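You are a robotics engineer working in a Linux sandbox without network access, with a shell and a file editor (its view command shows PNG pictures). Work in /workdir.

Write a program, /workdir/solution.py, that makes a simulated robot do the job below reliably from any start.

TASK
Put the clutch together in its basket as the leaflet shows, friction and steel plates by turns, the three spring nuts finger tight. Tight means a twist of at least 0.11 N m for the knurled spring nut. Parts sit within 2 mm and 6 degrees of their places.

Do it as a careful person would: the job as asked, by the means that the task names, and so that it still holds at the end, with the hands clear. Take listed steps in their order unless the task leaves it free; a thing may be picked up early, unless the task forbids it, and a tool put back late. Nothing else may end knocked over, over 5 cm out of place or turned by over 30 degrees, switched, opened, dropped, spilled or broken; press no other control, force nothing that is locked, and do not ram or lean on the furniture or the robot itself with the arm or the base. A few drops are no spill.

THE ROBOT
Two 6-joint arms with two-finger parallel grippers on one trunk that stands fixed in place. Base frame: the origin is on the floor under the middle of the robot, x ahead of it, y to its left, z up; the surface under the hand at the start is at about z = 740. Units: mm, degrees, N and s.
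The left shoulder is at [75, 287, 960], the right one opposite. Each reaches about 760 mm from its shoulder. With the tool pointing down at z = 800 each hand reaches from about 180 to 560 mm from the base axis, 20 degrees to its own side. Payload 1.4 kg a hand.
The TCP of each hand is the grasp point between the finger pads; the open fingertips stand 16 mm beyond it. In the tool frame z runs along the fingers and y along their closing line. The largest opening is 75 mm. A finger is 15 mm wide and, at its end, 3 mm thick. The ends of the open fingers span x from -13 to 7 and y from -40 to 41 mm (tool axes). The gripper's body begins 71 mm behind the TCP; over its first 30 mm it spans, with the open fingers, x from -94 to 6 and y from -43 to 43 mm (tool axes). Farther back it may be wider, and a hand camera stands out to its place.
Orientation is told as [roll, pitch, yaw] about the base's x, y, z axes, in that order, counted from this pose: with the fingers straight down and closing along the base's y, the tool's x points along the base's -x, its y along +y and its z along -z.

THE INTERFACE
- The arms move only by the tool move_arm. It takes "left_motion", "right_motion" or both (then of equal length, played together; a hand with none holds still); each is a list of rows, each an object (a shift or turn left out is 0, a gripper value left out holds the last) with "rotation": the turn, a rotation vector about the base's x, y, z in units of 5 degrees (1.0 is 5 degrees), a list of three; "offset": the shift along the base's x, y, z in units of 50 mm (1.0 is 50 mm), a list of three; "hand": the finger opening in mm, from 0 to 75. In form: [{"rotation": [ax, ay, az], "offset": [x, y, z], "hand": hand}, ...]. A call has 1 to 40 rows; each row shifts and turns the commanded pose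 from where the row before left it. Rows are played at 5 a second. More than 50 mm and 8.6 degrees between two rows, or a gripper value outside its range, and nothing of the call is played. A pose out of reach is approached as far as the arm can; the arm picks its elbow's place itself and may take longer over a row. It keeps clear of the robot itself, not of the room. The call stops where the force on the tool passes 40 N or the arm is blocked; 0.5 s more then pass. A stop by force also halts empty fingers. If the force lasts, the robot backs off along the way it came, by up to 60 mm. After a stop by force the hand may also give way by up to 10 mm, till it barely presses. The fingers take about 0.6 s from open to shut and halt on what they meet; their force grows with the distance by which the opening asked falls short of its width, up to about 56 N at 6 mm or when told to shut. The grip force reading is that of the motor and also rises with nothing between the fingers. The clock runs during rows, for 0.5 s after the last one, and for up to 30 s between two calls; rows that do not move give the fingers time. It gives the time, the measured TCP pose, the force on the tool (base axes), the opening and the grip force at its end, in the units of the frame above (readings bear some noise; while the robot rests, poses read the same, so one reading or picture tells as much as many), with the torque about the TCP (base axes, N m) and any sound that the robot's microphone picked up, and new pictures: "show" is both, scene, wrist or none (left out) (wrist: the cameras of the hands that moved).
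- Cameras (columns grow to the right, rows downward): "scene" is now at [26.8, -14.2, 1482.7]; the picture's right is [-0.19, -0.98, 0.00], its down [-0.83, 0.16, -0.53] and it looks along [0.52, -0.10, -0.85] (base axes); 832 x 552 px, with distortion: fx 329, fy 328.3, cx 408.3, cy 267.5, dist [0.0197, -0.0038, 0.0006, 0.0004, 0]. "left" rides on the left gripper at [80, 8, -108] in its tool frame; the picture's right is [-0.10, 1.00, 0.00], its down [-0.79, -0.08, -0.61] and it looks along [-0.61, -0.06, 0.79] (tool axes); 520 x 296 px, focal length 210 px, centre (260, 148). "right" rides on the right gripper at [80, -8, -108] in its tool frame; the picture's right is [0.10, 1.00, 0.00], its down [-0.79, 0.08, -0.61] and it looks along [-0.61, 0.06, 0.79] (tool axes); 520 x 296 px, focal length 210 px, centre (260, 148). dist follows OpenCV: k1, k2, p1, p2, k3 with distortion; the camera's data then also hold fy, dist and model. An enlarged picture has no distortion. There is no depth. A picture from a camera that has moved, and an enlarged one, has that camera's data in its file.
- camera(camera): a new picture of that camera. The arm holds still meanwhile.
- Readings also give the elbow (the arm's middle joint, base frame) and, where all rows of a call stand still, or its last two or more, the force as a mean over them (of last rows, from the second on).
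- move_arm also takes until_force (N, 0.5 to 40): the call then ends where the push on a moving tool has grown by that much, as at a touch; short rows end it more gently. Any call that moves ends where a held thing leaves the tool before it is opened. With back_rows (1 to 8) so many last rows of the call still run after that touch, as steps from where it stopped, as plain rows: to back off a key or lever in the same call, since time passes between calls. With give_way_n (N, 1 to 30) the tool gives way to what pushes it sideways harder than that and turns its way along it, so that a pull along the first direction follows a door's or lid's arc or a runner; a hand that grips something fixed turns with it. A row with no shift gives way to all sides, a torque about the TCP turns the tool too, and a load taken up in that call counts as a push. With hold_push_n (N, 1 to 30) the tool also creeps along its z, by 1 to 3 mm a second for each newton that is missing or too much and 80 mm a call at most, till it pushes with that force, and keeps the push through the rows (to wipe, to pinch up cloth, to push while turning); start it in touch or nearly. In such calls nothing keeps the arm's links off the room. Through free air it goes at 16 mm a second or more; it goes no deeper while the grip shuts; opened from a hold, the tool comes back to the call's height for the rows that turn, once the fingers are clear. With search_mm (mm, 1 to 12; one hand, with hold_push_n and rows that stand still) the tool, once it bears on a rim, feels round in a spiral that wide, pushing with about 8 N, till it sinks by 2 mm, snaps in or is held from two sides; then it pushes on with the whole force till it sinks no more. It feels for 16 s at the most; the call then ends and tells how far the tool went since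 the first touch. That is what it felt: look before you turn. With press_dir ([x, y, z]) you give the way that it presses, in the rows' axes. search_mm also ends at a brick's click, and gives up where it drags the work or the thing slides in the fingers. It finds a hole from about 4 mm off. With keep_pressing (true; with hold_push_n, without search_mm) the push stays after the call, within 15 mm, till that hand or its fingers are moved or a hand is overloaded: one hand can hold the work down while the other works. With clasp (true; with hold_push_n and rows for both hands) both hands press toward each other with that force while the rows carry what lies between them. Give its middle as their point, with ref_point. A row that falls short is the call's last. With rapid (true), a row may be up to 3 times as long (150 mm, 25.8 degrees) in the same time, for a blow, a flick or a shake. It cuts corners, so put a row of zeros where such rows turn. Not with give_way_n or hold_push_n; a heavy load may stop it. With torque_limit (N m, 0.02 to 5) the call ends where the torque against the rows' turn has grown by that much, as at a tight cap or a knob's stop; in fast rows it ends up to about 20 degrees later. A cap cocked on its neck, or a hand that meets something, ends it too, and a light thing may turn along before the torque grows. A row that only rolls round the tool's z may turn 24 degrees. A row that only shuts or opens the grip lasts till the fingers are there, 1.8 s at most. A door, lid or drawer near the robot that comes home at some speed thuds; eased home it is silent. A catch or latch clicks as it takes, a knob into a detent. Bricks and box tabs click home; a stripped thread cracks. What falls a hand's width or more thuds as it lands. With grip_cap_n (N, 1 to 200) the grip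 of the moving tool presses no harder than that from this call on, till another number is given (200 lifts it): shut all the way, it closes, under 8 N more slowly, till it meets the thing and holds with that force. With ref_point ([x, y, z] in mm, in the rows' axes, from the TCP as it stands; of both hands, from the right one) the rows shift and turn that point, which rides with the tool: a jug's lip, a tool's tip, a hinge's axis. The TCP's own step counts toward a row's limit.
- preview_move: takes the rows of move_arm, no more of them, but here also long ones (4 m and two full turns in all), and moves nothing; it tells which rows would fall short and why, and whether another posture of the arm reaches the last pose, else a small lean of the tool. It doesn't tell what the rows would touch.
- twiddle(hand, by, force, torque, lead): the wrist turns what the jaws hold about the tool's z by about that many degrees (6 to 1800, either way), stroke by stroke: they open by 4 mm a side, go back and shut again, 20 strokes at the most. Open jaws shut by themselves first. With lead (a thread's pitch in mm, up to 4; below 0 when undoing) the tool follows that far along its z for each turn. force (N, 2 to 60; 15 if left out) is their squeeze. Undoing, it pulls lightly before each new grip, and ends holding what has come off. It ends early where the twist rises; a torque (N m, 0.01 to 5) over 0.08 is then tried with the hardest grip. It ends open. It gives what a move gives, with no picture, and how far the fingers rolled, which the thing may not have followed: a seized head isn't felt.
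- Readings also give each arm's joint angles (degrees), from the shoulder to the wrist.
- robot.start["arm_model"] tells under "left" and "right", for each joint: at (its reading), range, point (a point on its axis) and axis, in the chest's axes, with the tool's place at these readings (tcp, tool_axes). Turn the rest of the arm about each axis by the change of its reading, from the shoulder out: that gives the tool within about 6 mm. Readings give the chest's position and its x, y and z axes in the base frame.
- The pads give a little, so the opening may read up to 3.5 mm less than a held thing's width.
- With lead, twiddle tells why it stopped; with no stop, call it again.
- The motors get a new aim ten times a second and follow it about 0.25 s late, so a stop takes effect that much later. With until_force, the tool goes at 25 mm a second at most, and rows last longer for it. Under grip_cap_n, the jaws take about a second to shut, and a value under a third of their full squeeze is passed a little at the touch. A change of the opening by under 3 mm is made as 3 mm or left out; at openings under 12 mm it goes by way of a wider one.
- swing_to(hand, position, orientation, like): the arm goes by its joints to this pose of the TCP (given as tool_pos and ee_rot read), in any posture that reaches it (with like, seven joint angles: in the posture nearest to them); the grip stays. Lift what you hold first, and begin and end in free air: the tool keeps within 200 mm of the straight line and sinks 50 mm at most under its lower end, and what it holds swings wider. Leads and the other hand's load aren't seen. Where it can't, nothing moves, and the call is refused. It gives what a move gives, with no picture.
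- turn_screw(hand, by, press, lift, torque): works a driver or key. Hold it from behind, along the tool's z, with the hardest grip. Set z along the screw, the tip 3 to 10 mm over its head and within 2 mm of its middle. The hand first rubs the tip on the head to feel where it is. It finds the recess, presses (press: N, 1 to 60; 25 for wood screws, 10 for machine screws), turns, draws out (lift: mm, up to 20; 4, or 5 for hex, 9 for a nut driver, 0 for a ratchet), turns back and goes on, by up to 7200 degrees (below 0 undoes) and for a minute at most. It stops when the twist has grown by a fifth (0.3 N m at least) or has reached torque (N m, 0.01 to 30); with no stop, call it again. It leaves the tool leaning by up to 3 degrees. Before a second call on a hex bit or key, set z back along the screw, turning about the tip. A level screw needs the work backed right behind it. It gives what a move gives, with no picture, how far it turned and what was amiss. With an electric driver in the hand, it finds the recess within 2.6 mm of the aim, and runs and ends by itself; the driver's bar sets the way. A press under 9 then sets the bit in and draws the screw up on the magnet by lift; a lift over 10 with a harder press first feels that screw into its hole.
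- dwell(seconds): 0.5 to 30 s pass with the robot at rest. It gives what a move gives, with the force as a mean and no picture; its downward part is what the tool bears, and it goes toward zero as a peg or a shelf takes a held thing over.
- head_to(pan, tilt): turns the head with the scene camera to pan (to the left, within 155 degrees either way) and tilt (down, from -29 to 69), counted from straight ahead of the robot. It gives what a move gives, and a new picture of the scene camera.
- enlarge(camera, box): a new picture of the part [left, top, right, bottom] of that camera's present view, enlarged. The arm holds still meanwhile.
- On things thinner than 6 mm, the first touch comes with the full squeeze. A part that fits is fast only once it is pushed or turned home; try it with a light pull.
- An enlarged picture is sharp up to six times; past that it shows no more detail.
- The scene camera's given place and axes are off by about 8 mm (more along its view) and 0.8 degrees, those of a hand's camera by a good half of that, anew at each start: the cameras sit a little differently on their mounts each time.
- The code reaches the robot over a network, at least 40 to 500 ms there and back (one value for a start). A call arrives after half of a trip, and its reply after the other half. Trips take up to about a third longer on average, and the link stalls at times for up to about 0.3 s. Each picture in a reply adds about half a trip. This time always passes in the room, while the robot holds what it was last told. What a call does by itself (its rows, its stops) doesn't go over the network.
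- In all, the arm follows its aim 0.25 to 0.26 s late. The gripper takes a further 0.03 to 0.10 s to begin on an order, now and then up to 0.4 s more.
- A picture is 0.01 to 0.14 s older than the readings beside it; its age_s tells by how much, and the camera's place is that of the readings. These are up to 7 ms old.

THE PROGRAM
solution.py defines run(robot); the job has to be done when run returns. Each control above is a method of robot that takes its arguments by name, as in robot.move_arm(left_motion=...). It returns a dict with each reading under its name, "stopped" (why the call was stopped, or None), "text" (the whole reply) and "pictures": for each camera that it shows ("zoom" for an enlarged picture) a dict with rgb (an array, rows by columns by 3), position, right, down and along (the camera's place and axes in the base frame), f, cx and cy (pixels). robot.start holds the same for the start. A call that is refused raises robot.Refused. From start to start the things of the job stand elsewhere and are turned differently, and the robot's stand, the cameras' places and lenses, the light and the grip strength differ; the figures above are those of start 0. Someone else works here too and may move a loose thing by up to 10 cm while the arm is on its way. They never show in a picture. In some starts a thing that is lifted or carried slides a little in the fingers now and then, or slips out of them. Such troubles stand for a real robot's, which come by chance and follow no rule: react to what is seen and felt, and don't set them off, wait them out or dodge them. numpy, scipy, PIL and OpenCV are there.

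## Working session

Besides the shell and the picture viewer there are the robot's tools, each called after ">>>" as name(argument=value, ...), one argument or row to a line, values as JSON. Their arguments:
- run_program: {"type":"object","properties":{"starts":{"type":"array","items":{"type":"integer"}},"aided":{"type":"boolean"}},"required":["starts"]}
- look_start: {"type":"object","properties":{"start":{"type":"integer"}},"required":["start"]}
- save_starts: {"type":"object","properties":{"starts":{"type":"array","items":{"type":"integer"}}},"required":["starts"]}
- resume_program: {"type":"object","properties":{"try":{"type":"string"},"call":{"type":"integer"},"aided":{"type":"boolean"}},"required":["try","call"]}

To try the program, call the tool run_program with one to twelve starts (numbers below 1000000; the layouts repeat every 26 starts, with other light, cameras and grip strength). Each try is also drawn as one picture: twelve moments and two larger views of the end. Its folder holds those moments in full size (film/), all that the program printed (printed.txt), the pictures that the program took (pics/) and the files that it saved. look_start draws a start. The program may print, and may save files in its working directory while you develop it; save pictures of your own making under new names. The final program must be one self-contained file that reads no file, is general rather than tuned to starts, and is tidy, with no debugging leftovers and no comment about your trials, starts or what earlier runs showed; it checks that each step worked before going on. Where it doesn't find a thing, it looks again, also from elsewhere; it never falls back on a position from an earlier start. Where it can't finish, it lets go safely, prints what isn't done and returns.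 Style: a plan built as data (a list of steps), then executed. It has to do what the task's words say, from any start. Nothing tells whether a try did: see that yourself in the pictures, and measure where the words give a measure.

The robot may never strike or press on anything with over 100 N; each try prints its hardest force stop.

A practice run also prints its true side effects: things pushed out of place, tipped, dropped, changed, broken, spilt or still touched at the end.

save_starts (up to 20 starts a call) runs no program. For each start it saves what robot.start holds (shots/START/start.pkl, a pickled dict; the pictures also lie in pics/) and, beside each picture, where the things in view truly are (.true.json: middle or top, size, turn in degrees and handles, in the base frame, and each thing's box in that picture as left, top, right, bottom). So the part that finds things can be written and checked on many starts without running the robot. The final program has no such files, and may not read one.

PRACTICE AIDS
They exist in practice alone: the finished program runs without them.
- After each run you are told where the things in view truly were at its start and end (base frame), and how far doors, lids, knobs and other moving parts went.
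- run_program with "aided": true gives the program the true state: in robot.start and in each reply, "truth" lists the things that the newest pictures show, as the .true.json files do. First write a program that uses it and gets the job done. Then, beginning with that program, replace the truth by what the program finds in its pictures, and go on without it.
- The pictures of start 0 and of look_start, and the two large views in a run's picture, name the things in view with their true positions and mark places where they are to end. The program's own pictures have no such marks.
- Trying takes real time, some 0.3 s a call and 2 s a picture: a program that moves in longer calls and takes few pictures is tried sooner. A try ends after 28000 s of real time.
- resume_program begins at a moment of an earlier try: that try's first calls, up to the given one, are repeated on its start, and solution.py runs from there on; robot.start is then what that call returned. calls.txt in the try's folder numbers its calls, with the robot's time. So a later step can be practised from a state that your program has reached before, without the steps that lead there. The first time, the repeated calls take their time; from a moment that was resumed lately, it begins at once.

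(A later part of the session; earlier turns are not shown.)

>>> run_program(
  starts=[0,1,3,4,5,6,8,10],
  aided=true,
)

```text
start 0: the program ran to its end; ended at 830 s after 475 calls; force stops 0; side effects: none; picture: runs/018_start0/film.png
truly, at the start (base frame, mm): clutch hub middle [619.0, 114.0, 775.0], turned 101.0 degrees; friction plate middle [580.0, 255.0, 760.0], turned -90.0 degrees; steel clutch plate middle [580.0, -205.0, 759.0], turned -90.0 degrees; friction plate middle [415.0, 255.0, 760.0], turned -90.0 degrees; steel clutch plate middle [580.0, -355.0, 759.0], turned -90.0 degrees; friction plate middle [415.0, 105.0, 760.0], turned -90.0 degrees; pressure plate middle [353.0, -403.0, 759.0], turned -170.0 degrees; clutch spring middle [420.0, -109.0, 759.0], turned 171.0 degrees; clutch spring middle [441.0, -174.0, 759.0], turned -63.0 degrees; clutch spring middle [489.0, -236.0, 759.0], turned -149.0 degrees; knurled spring nut middle [352.0, -96.0, 755.0], turned 162.0 degrees; knurled spring nut middle [360.0, -204.0, 755.0], turned -100.0 degrees; knurled spring nut middle [335.0, -296.0, 755.0], turned -109.0 degrees; clutch parts board middle [495.0, -50.0, 749.0], turned -90.0 degrees; clutch basket middle [565.0, -50.0, 778.0], turned -90.0 degrees
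truly, at the end (base frame, mm): clutch hub middle [565.0, -50.0, 811.0], turned 30.0 degrees; friction plate middle [565.0, -50.0, 791.0], turned -150.0 degrees; steel clutch plate middle [565.0, -50.0, 793.0], turned -30.0 degrees; friction plate middle [565.0, -50.0, 796.0], turned -150.0 degrees; steel clutch plate middle [565.0, -50.0, 799.0], turned -30.0 degrees; friction plate middle [565.0, -50.0, 802.0], turned -150.0 degrees; pressure plate middle [564.0, -51.0, 813.0], turned -90.0 degrees; clutch spring middle [420.0, -109.0, 759.0], turned 171.0 degrees; clutch spring middle [409.0, -217.0, 759.0], turned -62.0 degrees; clutch spring middle [489.0, -236.0, 759.0], turned -149.0 degrees; knurled spring nut middle [352.0, -96.0, 755.0], turned 162.0 degrees; knurled spring nut middle [360.0, -204.0, 755.0], turned -100.0 degrees; knurled spring nut middle [335.0, -296.0, 755.0], turned -109.0 degrees

start 1: the program ran to its end; ended at 982 s after 556 calls; force stops 0; side effects: none; picture: runs/018_start1/film.png
truly, at the start (base frame, mm): clutch hub middle [704.0, 169.0, 775.0], turned 11.0 degrees; friction plate middle [630.0, 305.0, 760.0], turned -90.0 degrees; steel clutch plate middle [630.0, -155.0, 759.0], turned -90.0 degrees; friction plate middle [465.0, 305.0, 760.0], turned -90.0 degrees; steel clutch plate middle [630.0, -305.0, 759.0], turned -90.0 degrees; friction plate middle [465.0, 155.0, 760.0], turned -90.0 degrees; pressure plate middle [404.0, -379.0, 759.0], turned 54.0 degrees; clutch spring middle [500.0, -90.0, 759.0], turned -90.0 degrees; clutch spring middle [537.0, -129.0, 759.0], turned -13.0 degrees; clutch spring middle [480.0, -190.0, 759.0], turned -172.0 degrees; knurled spring nut middle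 [405.0, -78.0, 755.0], turned -132.0 degrees; knurled spring nut middle [440.0, -116.0, 755.0], turned -94.0 degrees; knurled spring nut middle [424.0, -207.0, 755.0], turned 6.0 degrees; clutch parts board middle [545.0, 0.0, 749.0], turned -90.0 degrees; clutch basket middle [615.0, 0.0, 778.0], turned -90.0 degrees
truly, at the end (base frame, mm): clutch hub middle [614.0, -1.0, 811.0], turned 30.0 degrees; friction plate middle [615.0, -1.0, 791.0], turned -150.0 degrees; friction plate middle [615.0, -1.0, 796.0], turned -150.0 degrees; steel clutch plate middle [615.0, -1.0, 793.0], turned -30.0 degrees; friction plate middle [614.0, -1.0, 802.0], turned -150.0 degrees; pressure plate middle [615.0, -1.0, 813.0], turned 151.0 degrees; clutch spring middle [603.0, 18.0, 817.0], turned -73.0 degrees; clutch spring middle [589.0, -33.0, 817.0], turned -1.0 degrees; clutch spring middle [480.0, -190.0, 759.0], turned -172.0 degrees; knurled spring nut middle [405.0, -78.0, 755.0], turned -132.0 degrees; knurled spring nut middle [440.0, -116.0, 755.0], turned -94.0 degrees; knurled spring nut middle [424.0, -207.0, 755.0], turned 6.0 degrees

start 3: the program ran to its end; ended at 663 s after 412 calls; force stops 0; side effects: none; picture: runs/018_start3/film.png
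truly, at the start (base frame, mm): clutch hub middle [600.0, 57.0, 775.0], turned 73.0 degrees; friction plate middle [530.0, 205.0, 760.0], turned -90.0 degrees; steel clutch plate middle [530.0, -255.0, 759.0], turned -90.0 degrees; friction plate middle [365.0, 205.0, 760.0], turned -90.0 degrees; steel clutch plate middle [530.0, -405.0, 759.0], turned -90.0 degrees; friction plate middle [365.0, 55.0, 760.0], turned -90.0 degrees; pressure plate middle [316.0, -392.0, 759.0], turned 11.0 degrees; clutch spring middle [415.0, -176.0, 759.0], turned 77.0 degrees; clutch spring middle [449.0, -233.0, 759.0], turned 26.0 degrees; clutch spring middle [408.0, -301.0, 759.0], turned -123.0 degrees; knurled spring nut middle [312.0, -193.0, 755.0], turned 170.0 degrees; knurled spring nut middle [355.0, -228.0, 755.0], turned 88.0 degrees; knurled spring nut middle [365.0, -298.0, 755.0], turned -4.0 degrees; clutch parts board middle [445.0, -100.0, 749.0], turned -90.0 degrees; clutch basket middle [515.0, -100.0, 778.0], turned -90.0 degrees; leaflet middle [749.0, -323.0, 873.0], turned -86.0 degrees
truly, at the end (base frame, mm): clutch hub middle [514.0, -100.0, 811.0], turned 31.0 degrees; friction plate middle [514.0, -100.0, 791.0], turned -150.0 degrees; steel clutch plate middle [515.0, -100.0, 793.0], turned -29.0 degrees; friction plate middle [514.0, -100.0, 796.0], turned -150.0 degrees; steel clutch plate middle [515.0, -101.0, 799.0], turned -29.0 degrees; friction plate middle [514.0, -100.0, 802.0], turned -90.0 degrees; pressure plate middle [514.0, -100.0, 813.0], turned 31.0 degrees; clutch spring middle [415.0, -176.0, 759.0], turned 77.0 degrees; clutch spring middle [449.0, -233.0, 759.0], turned 26.0 degrees; clutch spring middle [408.0, -301.0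, 759.0], turned -123.0 degrees; knurled spring nut middle [312.0, -193.0, 755.0], turned 170.0 degrees; knurled spring nut middle [355.0, -228.0, 755.0], turned 88.0 degrees; knurled spring nut middle [365.0, -298.0, 755.0], turned -4.0 degrees

start 4: the program ran to its end; ended at 768 s after 509 calls; force stops 0; side effects: none; picture: runs/018_start4/film.png
truly, at the start (base frame, mm): clutch hub middle [580.0, 55.0, 775.0], turned -90.0 degrees; friction plate middle [580.0, 205.0, 760.0], turned -90.0 degrees; steel clutch plate middle [580.0, -255.0, 759.0], turned -90.0 degrees; friction plate middle [415.0, 205.0, 760.0], turned -90.0 degrees; steel clutch plate middle [580.0, -405.0, 759.0], turned -90.0 degrees; friction plate middle [415.0, 55.0, 760.0], turned -90.0 degrees; pressure plate middle [382.0, -440.0, 759.0], turned -172.0 degrees; clutch spring middle [450.0, -190.0, 759.0], turned -90.0 degrees; clutch spring middle [488.0, -225.0, 759.0], turned -79.0 degrees; clutch spring middle [453.0, -277.0, 759.0], turned 37.0 degrees; knurled spring nut middle [428.0, -152.0, 755.0], turned -176.0 degrees; knurled spring nut middle [411.0, -255.0, 755.0], turned 87.0 degrees; knurled spring nut middle [343.0, -313.0, 755.0], turned 14.0 degrees; clutch parts board middle [495.0, -100.0, 749.0], turned -90.0 degrees; clutch basket middle [565.0, -100.0, 778.0], turned -90.0 degrees
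truly, at the end (base frame, mm): clutch hub middle [564.0, -100.0, 811.0], turned -89.0 degrees; friction plate middle [564.0, -100.0, 791.0], turned -150.0 degrees; steel clutch plate middle [565.0, -101.0, 799.0], turned -29.0 degrees; friction plate middle [564.0, -100.0, 796.0], turned -150.0 degrees; steel clutch plate middle [565.0, -101.0, 793.0], turned -29.0 degrees; friction plate middle [564.0, -100.0, 802.0], turned -90.0 degrees; pressure plate middle [564.0, -101.0, 813.0], turned -89.0 degrees; clutch spring middle [586.0, -100.0, 817.0], turned -87.0 degrees; clutch spring middle [553.0, -82.0, 817.0], turned -57.0 degrees; clutch spring middle [453.0, -277.0, 759.0], turned 37.0 degrees; knurled spring nut middle [428.0, -152.0, 755.0], turned -176.0 degrees; knurled spring nut middle [411.0, -255.0, 755.0], turned 87.0 degrees; knurled spring nut middle [343.0, -313.0, 755.0], turned 14.0 degrees; clutch basket middle [565.0, -100.0, 778.0], turned -90.0 degrees; clutch parts board middle [495.0, -100.0, 749.0], turned -90.0 degrees; leaflet middle [805.0, -345.0, 873.0], turned -89.0 degrees

start 5: the program ran to its end; ended at 742 s after 423 calls; force stops 0; side effects: none; picture: runs/018_start5/film.png
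truly, at the start (base frame, mm): clutch hub middle [580.0, 155.0, 775.0], turned -90.0 degrees; friction plate middle [580.0, 305.0, 760.0], turned -90.0 degrees; steel clutch plate middle [580.0, -155.0, 759.0], turned -90.0 degrees; friction plate middle [415.0, 305.0, 760.0], turned -90.0 degrees; steel clutch plate middle [580.0, -305.0, 759.0], turned -90.0 degrees; friction plate middle [415.0, 155.0, 760.0], turned -90.0 degrees; pressure plate middle [354.0, -305.0, 759.0], turned 109.0 degrees; clutch spring middle [427.0, -59.0, 759.0], turned 168.0 degrees; clutch spring middle [480.0, -149.0, 759.0], turned 141.0 degrees; clutch spring middle [460.0, -267.0, 759.0], turned 50.0 degrees; knurled spring nut middle [391.0, -41.0, 755.0], turned -126.0 degrees; knurled spring nut middle [380.0, -156.0, 755.0], turned 102.0 degrees; knurled spring nut middle [354.0, -210.0, 755.0], turned -174.0 degrees; clutch parts board middle [495.0, 0.0, 749.0], turned -90.0 degrees; clutch basket middle [565.0, 0.0, 778.0], turned -90.0 degrees
truly, at the end (base frame, mm): clutch hub middle [565.0, 0.0, 811.0], turned -91.0 degrees; friction plate middle [565.0, 0.0, 791.0], turned -150.0 degrees; steel clutch plate middle [565.0, -1.0, 799.0], turned -30.0 degrees; friction plate middle [565.0, 0.0, 796.0], turned -150.0 degrees; steel clutch plate middle [564.0, 0.0, 793.0], turned -31.0 degrees; friction plate middle [565.0, 0.0, 802.0], turned -150.0 degrees; pressure plate middle [564.0, 0.0, 813.0], turned 149.0 degrees; clutch spring middle [427.0, -59.0, 759.0], turned 168.0 degrees; clutch spring middle [480.0, -149.0, 759.0], turned 141.0 degrees; clutch spring middle [460.0, -267.0, 759.0], turned 50.0 degrees; knurled spring nut middle [391.0, -41.0,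 755.0], turned -126.0 degrees; knurled spring nut middle [380.0, -156.0, 755.0], turned 102.0 degrees; knurled spring nut middle [354.0, -210.0, 755.0], turned -174.0 degrees

start 6: the program ran to its end; ended at 884 s after 597 calls; force stops 2, the hardest at 44 N; side effects: none; picture: runs/018_start6/film.png
truly, at the start (base frame, mm): clutch hub middle [676.0, 88.0, 775.0], turned 93.0 degrees; friction plate middle [630.0, 255.0, 760.0], turned -90.0 degrees; steel clutch plate middle [630.0, -205.0, 759.0], turned -90.0 degrees; friction plate middle [465.0, 255.0, 760.0], turned -90.0 degrees; steel clutch plate middle [630.0, -355.0, 759.0], turned -90.0 degrees; friction plate middle [465.0, 105.0, 760.0], turned -90.0 degrees; pressure plate middle [476.0, -384.0, 759.0], turned 154.0 degrees; clutch spring middle [497.0, -102.0, 759.0], turned -19.0 degrees; clutch spring middle [522.0, -184.0, 759.0], turned -109.0 degrees; clutch spring middle [527.0, -235.0, 759.0], turned -102.0 degrees; knurled spring nut middle [450.0, -116.0, 755.0], turned 28.0 degrees; knurled spring nut middle [407.0, -159.0, 755.0], turned -19.0 degrees; knurled spring nut middle [435.0, -269.0, 755.0], turned 110.0 degrees; clutch parts board middle [545.0, -50.0, 749.0], turned -90.0 degrees; clutch basket middle [615.0, -50.0, 778.0], turned -90.0 degrees
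truly, at the end (base frame, mm): clutch hub middle [615.0, -50.0, 811.0], turned 30.0 degrees; friction plate middle [615.0, -50.0, 791.0], turned -150.0 degrees; steel clutch plate middle [615.0, -50.0, 799.0], turned -29.0 degrees; friction plate middle [615.0, -50.0, 796.0], turned -150.0 degrees; steel clutch plate middle [616.0, -50.0, 793.0], turned -29.0 degrees; friction plate middle [615.0, -50.0, 802.0], turned -90.0 degrees; pressure plate middle [615.0, -51.0, 813.0], turned 150.0 degrees; clutch spring middle [604.0, -31.0, 817.0], turned -16.0 degrees; clutch spring middle [522.0, -184.0, 759.0], turned -109.0 degrees; clutch spring middle [527.0, -235.0, 759.0], turned -102.0 degrees; knurled spring nut middle [450.0, -116.0, 755.0], turned 28.0 degrees; knurled spring nut middle [407.0, -159.0, 755.0], turned -19.0 degrees; knurled spring nut middle [435.0, -269.0, 755.0], turned 110.0 degrees

start 8: the program ran to its end; ended at 525 s after 393 calls; force stops 0; side effects: cl spring1 is still touched; picture: runs/018_start8/film.png
truly, at the start (base frame, mm): clutch hub middle [630.0, 155.0, 775.0], turned -90.0 degrees; friction plate middle [630.0, 305.0, 760.0], turned -90.0 degrees; steel clutch plate middle [630.0, -155.0, 759.0], turned -90.0 degrees; friction plate middle [465.0, 305.0, 760.0], turned -90.0 degrees; steel clutch plate middle [630.0, -305.0, 759.0], turned -90.0 degrees; friction plate middle [465.0, 155.0, 760.0], turned -90.0 degrees; pressure plate middle [464.0, -376.0, 759.0], turned 39.0 degrees; clutch spring middle [479.0, -46.0, 759.0], turned -90.0 degrees; clutch spring middle [492.0, -100.0, 759.0], turned 151.0 degrees; clutch spring middle [500.0, -190.0, 759.0], turned -90.0 degrees;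 knurled spring nut middle [435.0, -47.0, 755.0], turned -98.0 degrees; knurled spring nut middle [424.0, -139.0, 755.0], turned -93.0 degrees; knurled spring nut middle [400.0, -191.0, 755.0], turned 105.0 degrees; clutch parts board middle [545.0, 0.0, 749.0], turned -90.0 degrees; clutch basket middle [615.0, 0.0, 778.0], turned -90.0 degrees
truly, at the end (base frame, mm): clutch hub middle [614.0, 0.0, 811.0], turned -90.0 degrees; friction plate middle [614.0, 0.0, 791.0], turned -150.0 degrees; friction plate middle [614.0, 1.0, 796.0], turned -90.0 degrees; steel clutch plate middle [614.0, 1.0, 793.0], turned -30.0 degrees; friction plate middle [614.0, 1.0, 802.0], turned -150.0 degrees; pressure plate middle [614.0, 0.0, 813.0], turned 30.0 degrees; clutch spring middle [478.0, -46.0, 759.0], turned -90.0 degrees; clutch spring middle [634.0, 3.0, 840.0], turned 165.0 degrees; clutch spring middle [499.0, -190.0, 759.0], turned -90.0 degrees; knurled spring nut middle [434.0, -47.0, 755.0], turned -98.0 degrees; knurled spring nut middle [423.0, -139.0, 755.0], turned -93.0 degrees; knurled spring nut middle [399.0, -191.0, 755.0], turned 105.0 degrees; clutch basket middle [614.0, 0.0, 778.0], turned -90.0 degrees; clutch parts board middle [544.0, 0.0, 749.0], turned -90.0 degrees; leaflet middle [838.0, -131.0, 873.0], turned -93.0 degrees

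start 10: the program ran to its end; ended at 236 s after 144 calls; force stops 0; side effects: none; picture: runs/018_start10/film.png
truly, at the start (base frame, mm): clutch hub middle [630.0, 55.0, 775.0], turned -90.0 degrees; friction plate middle [630.0, 205.0, 760.0], turned -90.0 degrees; steel clutch plate middle [630.0, -255.0, 759.0], turned -90.0 degrees; friction plate middle [465.0, 205.0, 760.0], turned -90.0 degrees; steel clutch plate middle [630.0, -405.0, 759.0], turned -90.0 degrees; friction plate middle [465.0, 55.0, 760.0], turned -90.0 degrees; pressure plate middle [462.0, -450.0, 759.0], turned -172.0 degrees; clutch spring middle [534.0, -198.0, 759.0], turned 14.0 degrees; clutch spring middle [527.0, -273.0, 759.0], turned 148.0 degrees; clutch spring middle [539.0, -323.0, 759.0], turned -90.0 degrees; knurled spring nut middle [493.0, -141.0, 755.0], turned 76.0 degrees; knurled spring nut middle [410.0, -222.0, 755.0], turned 100.0 degrees; knurled spring nut middle [382.0, -301.0, 755.0], turned -62.0 degrees; clutch parts board middle [545.0, -100.0, 749.0], turned -90.0 degrees; clutch basket middle [615.0, -100.0, 778.0], turned -90.0 degrees
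truly, at the end (base frame, mm): clutch hub middle [615.0, -101.0, 811.0], turned -90.0 degrees; friction plate middle [630.0, 205.0, 760.0], turned -90.0 degrees; steel clutch plate middle [630.0, -255.0, 759.0], turned -90.0 degrees; friction plate middle [465.0, 205.0, 760.0], turned -90.0 degrees; steel clutch plate middle [629.0, -364.0, 756.0], turned -89.0 degrees; friction plate middle [615.0, -100.0, 791.0], turned -90.0 degrees; pressure plate middle [462.0, -450.0, 759.0], turned -172.0 degrees; clutch spring middle [534.0, -198.0, 759.0], turned 14.0 degrees; clutch spring middle [527.0, -273.0, 759.0], turned 148.0 degrees; clutch spring middle [539.0, -323.0, 759.0], turned -90.0 degrees; knurled spring nut middle [493.0, -141.0, 755.0], turned 76.0 degrees; knurled spring nut middle [410.0, -222.0, 755.0], turned 100.0 degrees; knurled spring nut middle [382.0, -301.0, 755.0], turned -62.0 degrees
```

```bash
cd /workdir/runs; for d in 018_*; do echo "#### $d"; grep -E '^(=====|SET|RESULT|MISHAP|TRUE|FAILED|NO MOVE|SOUND|STOPPED)' $d/log.txt | cut -c1-130; done
```

```text
#### 018_start0
===== hub left 1.9 tilt 41 34.9
SET hub True [-0.75  0.45  0.83 -0.03 -0.2  -0.11] in hand [-0.09 -0.16 -1.77  0.52  0.75 -0.29]
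RESULT hub 0 [-0.55  0.22  0.48 -0.14 -0.07 -0.11] [([565.0, -50.0, 811.0], 30.0, 0)]
===== friction plate left 4.0 tilt 35 111.4
SET friction plate True [ 0.16 -0.58 -1.32 -1.53  2.09 -0.27] in hand [-1.6  -0.33  1.26  0.21 -0.46  1.43]
RESULT friction plate 0 [-0.09 -0.05  0.02 -0.09 -0.16  0.35] [([565.0, -50.0, 791.0], -150.0, 0)]
===== steel plate right 5.9 tilt 35 52.6
SET steel plate False [ 1.   -0.47  3.67  0.18 -0.5  -0.04] in hand [ 0.28  0.06 -2.11 -2.09  1.15  0.87]
RESULT steel plate 0 [ 0.21  0.41  0.1   0.35  0.04 -0.12] [([564.0, -50.0, 793.0], -32.0, 0)]
===== friction plate left 4.1 tilt 28 171.1
SET friction plate True [ 0.08 -0.75 -3.22 -1.44  2.08  0.11] in hand [-1.98 -0.28 -1.66 -1.57  0.56  0.52]
RESULT friction plate 0 [ 0.16 -0.56  0.56 -0.06 -0.12 -0.49] [([566.0, -50.0, 791.0], -150.0, 0), ([565.0, -50.0, 796.0], -150.0,
===== steel plate right 6.4 tilt 28 324.1
STOPPED stopped in row 5 (right hand): the held thing left the tool; the commanded pose is now the measured one
MISHAP the steel plate has slipped out of the fingers 0.0 [ 578.69 -312.13  813.74]
TRUE {'name': 'steel clutch plate', 'centre': [579.0, -351.0, 759.0], 'size': [108.0, 108.0, 2.0], 'yaw': -91.0, 'tilt': 0, 'foot_
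===== steel plate right 6.4 tilt 28 408.3
SET steel plate False [ 1.11  1.49  6.    0.29 -0.69 -0.58] in hand [ 1.06  0.12 -1.31 -0.46 -4.45  1.73]
RESULT steel plate 0 [ 0.54 -0.2   2.94 -2.27  1.16  0.29] [([565.0, -50.0, 793.0], -30.0, 0), ([565.0, -50.0, 802.0], -30.0, 3)]
RESULT steel plate 1 [-0.01 -0.27  0.52  0.07 -0.12 -0.1 ] [([565.0, -50.0, 793.0], -30.0, 0), ([566.0, -50.0, 799.0], -30.0, 0)]
===== friction plate left 10.5 tilt 41 593.1
SET friction plate True [-0.45  0.22  0.54  0.42  0.51 -1.29] in hand [-1.34 -0.72 -0.19 -1.14  0.01  3.3 ]
RESULT friction plate 0 [ 0.85 -0.59  7.05 -0.69 -1.48 -0.11] [([565.0, -51.0, 791.0], -150.0, 0), ([565.0, -51.0, 796.0], -150.0,
RESULT friction plate 1 [ 0.21  0.08  0.5  -0.06 -0.08  0.01] [([565.0, -51.0, 791.0], -150.0, 0), ([565.0, -51.0, 796.0], -150.0,
===== pressure plate right 1.8 tilt 35 681.2
SET pressure plate True [-1.03 -0.17 -1.31  0.02  0.5   0.55] in hand [-0.89  0.    0.22  0.12 -0.13  0.  ]
RESULT pressure plate 0 [ 0.01  0.81 -0.01  0.4   0.06  0.09] [([564.0, -51.0, 813.0], -90.0, 0)]
===== spring left 1.3 tilt 28 655.9
MISHAP the spring is not seen where it was 26.9 [ 420.35 -108.38  795.92]
TRUE {'name': 'clutch spring', 'centre': [420.0, -109.0, 759.0], 'size': [15.0, 15.0, 20.0], 'yaw': 171.0, 'tilt': 0, 'foot_top_z'
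===== spring left 1.3 tilt 28 755.2
MISHAP the spring is not seen where it was 26.9 [ 420.48 -105.52  795.55]
TRUE {'name': 'clutch spring', 'centre': [420.0, -109.0, 759.0], 'size': [15.0, 15.0, 20.0], 'yaw': 171.0, 'tilt': 0, 'foot_top_z'
===== spring left 1.2 tilt 28 779.3
MISHAP the spring is not seen where it was 26.9 [ 417.9  -106.85  798.43]
TRUE {'name': 'clutch spring', 'centre': [420.0, -109.0, 759.0], 'size': [15.0, 15.0, 20.0], 'yaw': 171.0, 'tilt': 0, 'foot_top_z'
===== spring left 1.2 tilt 28 803.2
MISHAP the spring is not seen where it was 26.9 [ 418.58 -106.41  797.42]
TRUE {'name': 'clutch spring', 'centre': [420.0, -109.0, 759.0], 'size': [15.0, 15.0, 20.0], 'yaw': 171.0, 'tilt': 0, 'foot_top_z'
#### 018_start1
===== hub left 2.1 tilt 46 36.3
SET hub True [-0.71 -0.49  0.39  0.1   0.12  0.16] in hand [-2.44  0.07 -0.04  0.07 -5.4   0.22]
RESULT hub 0 [-0.5   0.05  0.54 -0.   -0.1   0.19] [([615.0, 0.0, 811.0], 30.0, 0)]
===== friction plate left 4.5 tilt 41 132.4
SET friction plate True [-0.37 -0.56 -6.64 -1.09  2.49 -0.04] in hand [-0.99 -0.53  0.1   0.7  -2.95  0.89]
RESULT friction plate 0 [-0.2  -0.6  -0.05  0.04 -0.09 -0.03] [([614.0, -1.0, 791.0], -150.0, 0)]
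===== steel plate right 6.5 tilt 46 55.0
SET steel plate False [-0.34 -0.19  3.31  0.01  0.07 -0.56] in hand [-0.88  0.05 -1.8   1.46 -1.64 -0.98]
RESULT steel plate 0 [-0.01  0.48  9.64 -1.72 -0.98  0.17] [([614.0, -1.0, 803.0], -29.0, 2)]
RESULT steel plate 1 [-0.09  0.38  0.4   0.19 -0.16  0.01] [([615.0, 0.0, 793.0], -30.0, 0)]
===== friction plate left 4.5 tilt 41 362.7
MISHAP the friction plate is not seen in the hand 17.4 [570.25 -19.85 857.99]
TRUE {'name': 'friction plate', 'centre': [614.0, 2.0, 810.0], 'size': [119.0, 109.0, 4.0], 'yaw': -148.0, 'tilt': 0, 'foot_top_z'
===== friction plate right 6.5 tilt 41 403.7
SET friction plate True [-0.13  0.03 -0.57  0.54  2.38  0.18] in hand [ 0.42  0.38  0.9  -0.62  0.65 -0.8 ]
RESULT friction plate 0 [-0.15  0.15  0.2   0.03  0.01  0.28] [([615.0, -1.0, 791.0], -150.0, 0), ([615.0, 0.0, 796.0], -150.0, 0)
===== steel plate right 7.3 tilt 41 443.2
SET steel plate True [ 0.18  0.66  0.35  0.12 -0.14 -0.43] in hand [0.68 0.09 0.24 0.74 0.94 0.26]
RESULT steel plate 0 [ 0.51  0.07  0.25  0.06 -0.01  0.1 ] [([614.0, 0.0, 799.0], -29.0, 0), ([615.0, 0.0, 793.0], -29.0, 0)]
===== friction plate left 9.4 tilt 41 402.2
STOPPED stopped in row 19 (left hand): the held thing left the tool; the commanded pose is now the measured one
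MISHAP the friction plate has slipped out of the fingers 0.0 [585.25 -26.34 827.21]
TRUE {'name': 'friction plate', 'centre': [614.0, 0.0, 810.0], 'size': [119.0, 109.0, 4.0], 'yaw': -147.0, 'tilt': 0, 'foot_top_z'
===== friction plate left 11.8 tilt 41 560.5
SET friction plate True [ 0.67 -0.46 -0.69 -1.45  2.04 -0.15] in hand [ 0.05 -0.5   0.59  0.28 -0.1   0.08]
RESULT friction plate 0 [-0.32 -0.59  0.37 -0.04 -0.03 -0.08] [([615.0, 0.0, 791.0], -149.0, 0), ([616.0, 0.0, 796.0], -150.0, 0),
===== pressure plate right 3.4 tilt 50 562.0
SET pressure plate True [-0.55 -0.34 -9.67 -0.57  0.81  0.32] in hand [-0.04  0.13 -0.58 -0.37  2.07 -0.09]
RESULT pressure plate 0 [-0.23 -0.14  0.14  0.25  0.15  0.37] [([616.0, -1.0, 813.0], 151.0, 0)]
===== spring left 1.6 tilt 41 616.8
SET spring True [ 1.41 -0.6  -4.57 -0.28 -0.26 -0.54] in hand [-1.41 -0.3   0.56  1.09  0.28 -0.62]
RESULT spring 0 [ 0.11  0.23 -1.5   0.26 -0.76 -0.  ] [([603.0, 19.0, 817.0], -73.0, 0)]
===== spring right 1.6 tilt 41 705.0
SET spring True [-9.03 -7.98 -0.04 -0.64  0.98  0.18] in hand [-2.05  0.81  2.47  1.76  3.93 -0.94]
MISHAP the spring is not seen in its place 19.2 [589.22 -33.11 886.9 ]
TRUE {'name': 'clutch spring', 'centre': [589.0, -33.0, 817.0], 'size': [15.0, 15.0, 20.0], 'yaw': -1.0, 'tilt': 0, 'foot_top_z': 
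===== spring right 1.7 tilt 41 911.9
MISHAP the spring is not seen where it was 27.0 [ 474.63 -191.92  771.06]
TRUE {'name': 'clutch spring', 'centre': [480.0, -190.0, 759.0], 'size': [15.0, 15.0, 20.0], 'yaw': -172.0, 'tilt': 0, 'foot_top_z
===== spring right 1.7 tilt 41 936.0
MISHAP the spring is not seen where it was 27.0 [ 475.91 -191.24  770.57]
TRUE {'name': 'clutch spring', 'centre': [480.0, -190.0, 759.0], 'size': [15.0, 15.0, 20.0], 'yaw': -172.0, 'tilt': 0, 'foot_top_z
===== spring right 1.7 tilt 41 957.6
MISHAP the spring is not seen where it was 27.0 [ 477.86 -190.85  772.82]
TRUE {'name': 'clutch spring', 'centre': [480.0, -190.0, 759.0], 'size': [15.0, 15.0, 20.0], 'yaw': -172.0, 'tilt': 0, 'foot_top_z
#### 018_start10
===== hub right 4.7 tilt 54 57.7
SET hub True [-0.03 -0.49  0.51  0.07 -0.    0.17] in hand [-2.76  0.02 -1.06 -0.24  0.13 -0.27]
RESULT hub 0 [-0.04 -0.35  0.34  0.05 -0.17  0.3 ] [([615.0, -101.0, 811.0], -90.0, 0)]
===== friction plate right 5.4 tilt 41 142.4
SET friction plate True [-0.21  0.37 -0.92  0.93  2.53  0.08] in hand [-0.54  0.69  1.12 -0.89  0.27 -0.73]
RESULT friction plate 0 [ 0.12  0.22  0.18  0.04 -0.03  0.52] [([615.0, -100.0, 791.0], -90.0, 0)]
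===== steel plate right 6.4 tilt 41 188.9
STOPPED stopped in row 6 (right hand): the held thing left the tool; the commanded pose is now the measured one
MISHAP the steel plate has slipped out of the fingers 0.0 [ 628.38 -322.17  914.06]
TRUE {'name': 'steel clutch plate', 'centre': [629.0, -364.0, 756.0], 'size': [108.0, 108.0, 2.0], 'yaw': -89.0, 'tilt': 6, 'foot_
#### 018_start3
===== hub left 1.3 tilt 41 33.8
SET hub True [ 0.11  0.14  0.48 -0.05 -0.11 -0.21] in hand [-0.85  0.12 -0.76 -0.61 -0.22  0.1 ]
RESULT hub 0 [ 0.06  0.2   0.63 -0.15  0.03 -0.37] [([515.0, -100.0, 811.0], 30.0, 0)]
===== friction plate left 4.0 tilt 35 101.3
SET friction plate True [-0.24 -0.49 -4.17 -1.77  2.2  -0.  ] in hand [-1.44 -0.59  0.23 -0.47  0.02 -0.21]
RESULT friction plate 0 [-0.23 -0.29  0.02 -0.13 -0.15 -0.23] [([515.0, -100.0, 791.0], -150.0, 0)]
===== steel plate right 6.1 tilt 35 49.9
SET steel plate False [ 0.26  0.65  2.51  0.13 -0.18  0.58] in hand [ 1.19  0.02 -1.53 -1.44  1.23  0.58]
RESULT steel plate 0 [-0.17 -0.21  0.06  0.24 -0.02  0.19] [([515.0, -100.0, 793.0], -29.0, 0)]
===== friction plate left 5.0 tilt 46 155.7
SET friction plate True [ 0.12 -0.46 -3.25 -1.81  2.88  0.25] in hand [-1.55 -0.46 -0.11  0.22 -0.55 -0.19]
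RESULT friction plate 0 [-0.32 -0.54  0.3  -0.1  -0.18  0.  ] [([515.0, -100.0, 791.0], -150.0, 0), ([514.0, -100.0, 796.0], -150.
===== steel plate right 6.2 tilt 41 300.7
SET steel plate True [-0.24 -0.64  0.26  0.31 -0.24  0.22] in hand [ 0.31 -0.04  1.23  0.25 -0.39 -0.55]
RESULT steel plate 0 [-0.23  0.07  0.37  0.08  0.03 -0.12] [([516.0, -101.0, 793.0], -29.0, 0), ([515.0, -101.0, 799.0], -29.0, 0)
===== friction plate left 9.8 tilt 46 350.7
SET friction plate True [ 0.35 -0.2  -0.08 -1.28  2.25  0.09] in hand [ 0.2  -0.32  2.06  0.38  0.3  -0.57]
RESULT friction plate 0 [-0.1   0.18  0.5  -0.12 -0.18  0.28] [([515.0, -100.0, 791.0], -150.0, 0), ([515.0, -100.0, 796.0], -150.
===== pressure plate right 1.2 tilt 28 404.1
SET pressure plate True [-0.52  0.6  -2.64  0.02  0.34 -0.12] in hand [ 0.84  0.01 -0.1   0.04  0.28  0.12]
RESULT pressure plate 0 [ 0.52  0.69  0.19  0.54 -0.24  0.32] [([514.0, -100.0, 813.0], 31.0, 0)]
===== spring left 1.3 tilt 35 469.2
MISHAP the spring is not seen where it was 26.5 [ 412.93 -171.64  772.12]
TRUE {'name': 'clutch spring', 'centre': [415.0, -176.0, 759.0], 'size': [15.0, 15.0, 20.0], 'yaw': 77.0, 'tilt': 0, 'foot_top_z':
===== spring left 1.3 tilt 35 559.0
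MISHAP the spring is not seen where it was 26.5 [ 412.69 -171.3   773.55]
TRUE {'name': 'clutch spring', 'centre': [415.0, -176.0, 759.0], 'size': [15.0, 15.0, 20.0], 'yaw': 77.0, 'tilt': 0, 'foot_top_z':
===== spring left 1.3 tilt 35 594.7
MISHAP the spring is not seen where it was 26.5 [ 412.6  -172.23  775.6 ]
TRUE {'name': 'clutch spring', 'centre': [415.0, -176.0, 759.0], 'size': [15.0, 15.0, 20.0], 'yaw': 77.0, 'tilt': 0, 'foot_top_z':
===== spring left 1.3 tilt 35 633.2
MISHAP the spring is not seen where it was 26.5 [ 414.05 -174.69  774.29]
TRUE {'name': 'clutch spring', 'centre': [415.0, -176.0, 759.0], 'size': [15.0, 15.0, 20.0], 'yaw': 77.0, 'tilt': 0, 'foot_top_z':
#### 018_start4
===== hub right 2.0 tilt 41 41.8
SET hub True [-0.24 -0.38  0.49  0.12 -0.05  0.24] in hand [-0.02 -0.65 -0.4   1.32 -1.04  0.3 ]
RESULT hub 0 [-0.35 -0.47  0.34  0.06 -0.06  0.16] [([565.0, -101.0, 811.0], -90.0, 0)]
===== friction plate left 4.4 tilt 41 27.1
SET friction plate True [-0.02  0.21 -0.12 -2.27  2.54 -0.14] in hand [-1.04 -0.53 -0.46  0.35  0.28  0.22]
RESULT friction plate 0 [-0.12 -0.46  0.13 -0.05 -0.1   0.06] [([565.0, -101.0, 791.0], -150.0, 0)]
===== steel plate right 5.9 tilt 35 99.2
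SET steel plate False [-0.26  1.55  3.15  0.5  -0.61  0.16] in hand [-0.84  0.17 -1.61  0.87 -3.99 -0.86]
RESULT steel plate 0 [ 0.11  0.28 -0.04 -0.11  0.05  0.37] [([565.0, -100.0, 793.0], -30.0, 0)]
===== friction plate left 4.5 tilt 41 139.5
SET friction plate True [-0.03 -0.83 -5.01 -1.06  2.39 -0.27] in hand [-0.6  -0.49  0.09  1.81  0.57  1.61]
RESULT friction plate 0 [-0.24 -0.64 -0.   -0.09 -0.14 -0.06] [([565.0, -100.0, 791.0], -150.0, 0), ([564.0, -101.0, 796.0], -150.
===== steel plate right 5.9 tilt 35 262.2
SET steel plate False [-0.48 -0.46  1.42 -0.31 -0.17  0.02] in hand [ 0.85  0.02 -0.98  0.58 -1.   -0.33]
RESULT steel plate 0 [ 0.04 -0.19  0.1  -0.09  0.   -0.33] [([565.0, -101.0, 799.0], -30.0, 0), ([566.0, -101.0, 793.0], -29.0, 0)
===== friction plate left 9.9 tilt 46 318.7
SET friction plate True [ 0.06  0.18  0.17 -1.53  2.33  0.05] in hand [-0.63 -0.49 -0.49 -0.33 -0.75  0.2 ]
RESULT friction plate 0 [-0.24  0.3   3.15 -1.09  2.71 -0.05] [([565.0, -101.0, 791.0], -150.0, 0), ([565.0, -100.0, 796.0], -150.
RESULT friction plate 1 [-0.41  0.36 -0.38 -0.06  0.07 -0.06] [([565.0, -101.0, 791.0], -150.0, 0), ([565.0, -100.0, 796.0], -150.
===== pressure plate right 2.0 tilt 28 536.3
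SET pressure plate True [-1.19 -0.52 -0.61  0.05  0.83 -0.12] in hand [-0.35  0.12 -0.02 -0.35 -0.02 -0.07]
RESULT pressure plate 0 [-0.66 -0.45  0.07 -0.07  0.62  0.16] [([564.0, -101.0, 813.0], -89.0, 0)]
===== spring right 1.0 tilt 28 573.4
SET spring True [ 4.52  1.68 -1.2   0.37 -1.17 -0.08] in hand [-1.77  0.63 -1.07  0.12 -5.38  0.22]
RESULT spring 0 [-0.35  0.22 -1.88 -0.13 -0.05  0.  ] [([586.0, -100.0, 817.0], -87.0, 0)]
===== spring right 1.1 tilt 20 673.1
SET spring True [ 4.57  2.42 -1.64  0.22 -0.6  -0.13] in hand [-5.65  0.72  5.01  0.59  3.13  0.19]
RESULT spring 0 [ -0.37  -0.78   3.02   5.44 -14.37  -0.06] [([586.0, -100.0, 817.0], -87.0, 0), ([553.0, -82.0, 817.0], -57.0, 0)
FAILED
#### 018_start5
===== hub left 1.3 tilt 28 30.9
SET hub True [-0.3   0.29  0.31  0.13  0.08 -0.  ] in hand [-1.92  0.08 -0.98 -0.26 -0.34  0.09]
RESULT hub 0 [-0.16  0.31  0.45  0.13 -0.04  0.23] [([565.0, 0.0, 811.0], -90.0, 0)]
===== friction plate left 4.5 tilt 41 102.4
SET friction plate True [-0.06  0.08  0.   -1.06  2.47  0.03] in hand [-0.37 -0.53  0.99  0.29 -0.08  0.27]
RESULT friction plate 0 [-0.07 -0.34  0.21  0.05  0.01 -0.1 ] [([565.0, 0.0, 791.0], -150.0, 0)]
===== steel plate right 5.6 tilt 35 48.8
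SET steel plate False [-0.37 -0.2   3.05  0.03 -0.26 -0.4 ] in hand [-1.22  0.04 -0.94  0.76 -3.71 -0.18]
RESULT steel plate 0 [-0.25  0.23 -0.03 -0.17  0.01 -0.03] [([565.0, 0.0, 793.0], -31.0, 0)]
===== friction plate left 4.1 tilt 35 158.0
SET friction plate True [-0.15 -0.71 -4.28 -1.56  1.65 -0.21] in hand [-0.9  -0.41 -0.08  0.7  -0.87  2.06]
RESULT friction plate 0 [-0.21 -0.64  0.12 -0.07 -0.12 -0.03] [([565.0, 0.0, 791.0], -150.0, 0), ([564.0, 0.0, 796.0], -150.0, 0)]
===== steel plate right 5.8 tilt 35 334.6
SET steel plate False [ 0.1   0.3   3.4   0.31 -0.39 -0.18] in hand [ 0.35  0.07 -1.77  0.48 -0.59  0.05]
RESULT steel plate 0 [ 0.15 -0.36  0.27 -0.13 -0.05  0.07] [([565.0, -1.0, 799.0], -31.0, 0), ([565.0, 0.0, 793.0], -31.0, 0)]
===== friction plate left 9.4 tilt 41 380.8
SET friction plate True [ 0.04 -0.14 -0.66 -1.46  2.69 -0.02] in hand [-0.19 -0.51 -0.1   0.37  0.43  0.57]
RESULT friction plate 0 [-0.22 -0.13  0.38 -0.01 -0.01  0.05] [([565.0, 0.0, 791.0], -150.0, 0), ([566.0, 0.0, 796.0], -150.0, 0),
===== pressure plate right 1.7 tilt 35 541.5
SET pressure plate True [-1.47 -0.36 -3.07 -0.13  0.57  0.8 ] in hand [-0.37  0.13 -0.26 -0.67  0.3  -0.35]
RESULT pressure plate 0 [-0.9  -0.13 -0.04 -0.18  0.44  0.11] [([564.0, 0.0, 813.0], 149.0, 0)]
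===== spring left 1.3 tilt 35 594.0
MISHAP the spring is not seen where it was 26.7 [420.99 -56.38 787.04]
TRUE {'name': 'clutch spring', 'centre': [427.0, -59.0, 759.0], 'size': [15.0, 15.0, 20.0], 'yaw': 168.0, 'tilt': 0, 'foot_top_z':
===== spring left 1.3 tilt 35 670.0
MISHAP the spring is not seen where it was 26.7 [422.12 -54.2  788.27]
TRUE {'name': 'clutch spring', 'centre': [427.0, -59.0, 759.0], 'size': [15.0, 15.0, 20.0], 'yaw': 168.0, 'tilt': 0, 'foot_top_z':
===== spring left 1.3 tilt 35 693.3
MISHAP the spring is not seen where it was 26.7 [421.49 -54.82 788.56]
TRUE {'name': 'clutch spring', 'centre': [427.0, -59.0, 759.0], 'size': [15.0, 15.0, 20.0], 'yaw': 168.0, 'tilt': 0, 'foot_top_z':
===== spring left 1.3 tilt 35 716.5
MISHAP the spring is not seen where it was 26.7 [420.73 -55.15 788.75]
TRUE {'name': 'clutch spring', 'centre': [427.0, -59.0, 759.0], 'size': [15.0, 15.0, 20.0], 'yaw': 168.0, 'tilt': 0, 'foot_top_z':
#### 018_start6
===== hub left 3.3 tilt 54 24.9
SET hub True [ 0.37 -0.07  0.44 -0.31 -0.33 -0.24] in hand [ 0.07 -0.05 -1.54  0.81  0.56  0.37]
RESULT hub 0 [ 0.13  0.09  0.5  -0.09 -0.09 -0.11] [([615.0, -51.0, 811.0], 30.0, 0)]
===== friction plate left 4.9 tilt 41 96.7
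SET friction plate True [ 0.13 -1.06 -5.88 -0.58  2.23 -0.13] in hand [-0.59 -0.42  0.46 -0.35  1.79  1.04]
RESULT friction plate 0 [-0.18 -0.4   0.18 -0.06 -0.27  0.32] [([615.0, -50.0, 791.0], -150.0, 0)]
===== steel plate right 6.1 tilt 35 41.2
SET steel plate True [-1.44  0.47  0.86 -0.22  0.67  0.56] in hand [-1.55  0.15 -3.94  2.8   0.87 -1.2 ]
RESULT steel plate 0 [ 1.32 -0.15 12.81  0.89 -3.19 -0.58] [([614.0, -49.0, 806.0], -30.0, 3)]
STOPPED stopped in row 16 (right hand): the force on the tool passed its limit at 44 N (the readings are from after the stop); the
RESULT steel plate 1 [ 0.43 -0.93 10.4   1.91  0.06 -0.99] [([616.0, -49.0, 804.0], -30.0, 2)]
RESULT steel plate 2 [ 0.3  -1.01 10.49  1.84  0.01 -0.41] [([616.0, -49.0, 804.0], -30.0, 2)]
STOPPED stopped in row 13 (right hand): the force on the tool passed its limit at 40 N (the readings are from after the stop); the
RESULT steel plate 3 [-0.4  -0.37  0.1   0.14  0.03 -0.07] [([616.0, -50.0, 793.0], -30.0, 0)]
===== friction plate left 5.0 tilt 46 156.1
SET friction plate True [-0.18  0.01 -1.16 -1.86  2.61  0.16] in hand [ 0.06 -0.64  0.51  0.58 -0.74  0.2 ]
RESULT friction plate 0 [-0.03  0.04  0.39 -0.06 -0.18 -0.76] [([616.0, -51.0, 791.0], -150.0, 0), ([615.0, -50.0, 796.0], -150.0,
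===== steel plate right 6.8 tilt 41 322.4
SET steel plate False [ 0.2  -0.67  2.96  0.12 -0.24  0.28] in hand [-1.2   0.12 -0.88  0.95  1.67 -0.77]
RESULT steel plate 0 [-0.08  0.46  4.4  -1.84 -1.02  0.06] [([615.0, -50.0, 803.0], -29.0, 2), ([616.0, -50.0, 793.0], -30.0, 0)]
RESULT steel plate 1 [-0.04  0.18  3.14  0.39  2.55 -0.9 ] [([615.0, -50.0, 802.0], -30.0, 3), ([616.0, -50.0, 793.0], -30.0, 0)]
RESULT steel plate 2 [-0.22 -0.24  0.18  0.11  0.02  0.25] [([616.0, -50.0, 799.0], -29.0, 0), ([616.0, -50.0, 793.0], -30.0, 0)]
===== friction plate left 9.7 tilt 46 532.4
SET friction plate True [-0.31  0.37 -0.14  1.98 -0.17  0.  ] in hand [-1.77  0.18 -1.44  1.28  1.68 -3.92]
RESULT friction plate 0 [ 0.57  0.07  0.56 -0.12 -0.02  0.24] [([616.0, -50.0, 791.0], -150.0, 0), ([616.0, -50.0, 796.0], -150.0,
===== pressure plate right 1.8 tilt 35 560.7
SET pressure plate True [-1.05 -0.21 -3.06  0.02  0.69 -0.07] in hand [ 0.64  0.15 -1.54  0.06  0.5   0.36]
RESULT pressure plate 0 [ 0.21  0.67 -0.15  0.34 -0.13  0.25] [([615.0, -51.0, 813.0], 150.0, 0)]
===== spring right 1.8 tilt 35 706.4
MISHAP the spring is not seen where it was 26.4 [ 489.58 -105.    773.24]
TRUE {'name': 'clutch spring', 'centre': [497.0, -102.0, 759.0], 'size': [15.0, 15.0, 20.0], 'yaw': -19.0, 'tilt': 0, 'foot_top_z'
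===== spring right 1.8 tilt 35 730.5
MISHAP the spring is not seen where it was 26.4 [ 490.58 -104.19  773.62]
TRUE {'name': 'clutch spring', 'centre': [497.0, -102.0, 759.0], 'size': [15.0, 15.0, 20.0], 'yaw': -19.0, 'tilt': 0, 'foot_top_z'
===== spring right 1.8 tilt 35 753.5
SET spring True [ 2.03  1.68 -3.37  0.18 -0.22 -0.16] in hand [-0.06  0.48 -1.36  0.19 -2.6   0.29]
RESULT spring 0 [-0.06 -0.1  -1.07  0.13  0.01 -0.  ] [([604.0, -31.0, 817.0], -16.0, 0)]
===== spring right 1.3 tilt 35 809.4
MISHAP the spring is not seen where it was 26.7 [ 515.77 -185.41  788.22]
TRUE {'name': 'clutch spring', 'centre': [522.0, -184.0, 759.0], 'size': [15.0, 15.0, 20.0], 'yaw': -109.0, 'tilt': 0, 'foot_top_z
===== spring right 1.3 tilt 35 827.8
MISHAP the spring is not seen where it was 26.7 [ 515.84 -185.73  790.75]
TRUE {'name': 'clutch spring', 'centre': [522.0, -184.0, 759.0], 'size': [15.0, 15.0, 20.0], 'yaw': -109.0, 'tilt': 0, 'foot_top_z
===== spring right 1.3 tilt 35 848.7
MISHAP the spring is not seen where it was 26.7 [ 516.03 -186.74  788.46]
TRUE {'name': 'clutch spring', 'centre': [522.0, -184.0, 759.0], 'size': [15.0, 15.0, 20.0], 'yaw': -109.0, 'tilt': 0, 'foot_top_z
===== spring right 1.3 tilt 35 865.7
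MISHAP the spring is not seen where it was 26.7 [ 515.18 -186.25  787.53]
TRUE {'name': 'clutch spring', 'centre': [522.0, -184.0, 759.0], 'size': [15.0, 15.0, 20.0], 'yaw': -109.0, 'tilt': 0, 'foot_top_z
#### 018_start8
===== hub left 1.7 tilt 41 26.6
SET hub True [-0.82 -0.24  0.43  0.1   0.27  0.31] in hand [-0.33  0.12 -1.35 -0.31 -0.5  -0.29]
RESULT hub 0 [-0.83 -0.03  0.52  0.08 -0.04  0.35] [([615.0, 0.0, 811.0], -90.0, 0)]
===== friction plate left 4.5 tilt 41 88.2
SET friction plate True [-0.05 -0.6  -3.42 -1.48  2.43 -0.05] in hand [-0.69 -0.5   0.72  0.56  0.08 -0.19]
RESULT friction plate 0 [ 0.18 -0.3   0.03  0.02 -0.13 -0.13] [([615.0, 0.0, 791.0], -150.0, 0)]
===== steel plate right 6.5 tilt 41 42.5
SET steel plate True [-0.02 -0.16  0.44  0.19 -0.08 -0.52] in hand [ 0.41 -0.06  0.64  0.19  0.11 -0.07]
RESULT steel plate 0 [ 0.03  0.43  0.08 -0.08  0.02 -0.12] [([615.0, 0.0, 793.0], -30.0, 0)]
===== friction plate left 4.9 tilt 46 130.9
SET friction plate True [ 0.52  0.6  -4.53  2.25  0.13  0.03] in hand [-0.51  0.37  0.44  1.07 -0.23  0.46]
RESULT friction plate 0 [0.18 0.7  0.2  0.02 0.02 0.14] [([615.0, -1.0, 791.0], -150.0, 0), ([615.0, 0.0, 796.0], -90.0, 0)]
===== steel plate right 7.0 tilt 41 175.3
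SET steel plate True [ 0.47  0.21  0.7   0.27 -0.03 -0.98] in hand [-0.02 -0.05  0.61  0.19 -0.46 -0.23]
RESULT steel plate 0 [ 0.64  0.21  2.95  2.35  1.19 -0.44] [([616.0, 0.0, 802.0], -31.0, 3), ([616.0, 0.0, 793.0], -30.0, 0)]
RESULT steel plate 1 [ 0.28  0.26 -0.12  0.13  0.09  0.18] [([616.0, 0.0, 799.0], -30.0, 0), ([616.0, 0.0, 793.0], -30.0, 0)]
===== friction plate left 9.4 tilt 41 285.1
SET friction plate True [ 0.02 -0.2  -0.56 -0.56  2.45  0.  ] in hand [-0.87 -0.34  0.33 -0.77  0.83  0.89]
RESULT friction plate 0 [-0.11 -0.13  0.32 -0.09 -0.18  0.39] [([615.0, 0.0, 791.0], -150.0, 0), ([616.0, 0.0, 796.0], -90.0, 0), 
===== pressure plate right 3.8 tilt 41 264.0
SET pressure plate True [-0.71 -0.19 -0.28 -0.11  0.54  0.21] in hand [ 0.37  0.01  0.07 -0.07  0.    0.18]
RESULT pressure plate 0 [-0.55 -0.12 -0.19 -0.08  0.3   0.03] [([614.0, -1.0, 813.0], 30.0, 0)]
===== spring left 2.1 tilt 50 330.9
SET spring False [ 5.42 -2.54 12.19 -1.7  -3.64 -0.32] in hand [-2.52 -0.16  4.36 -1.54  4.37  2.  ]
```

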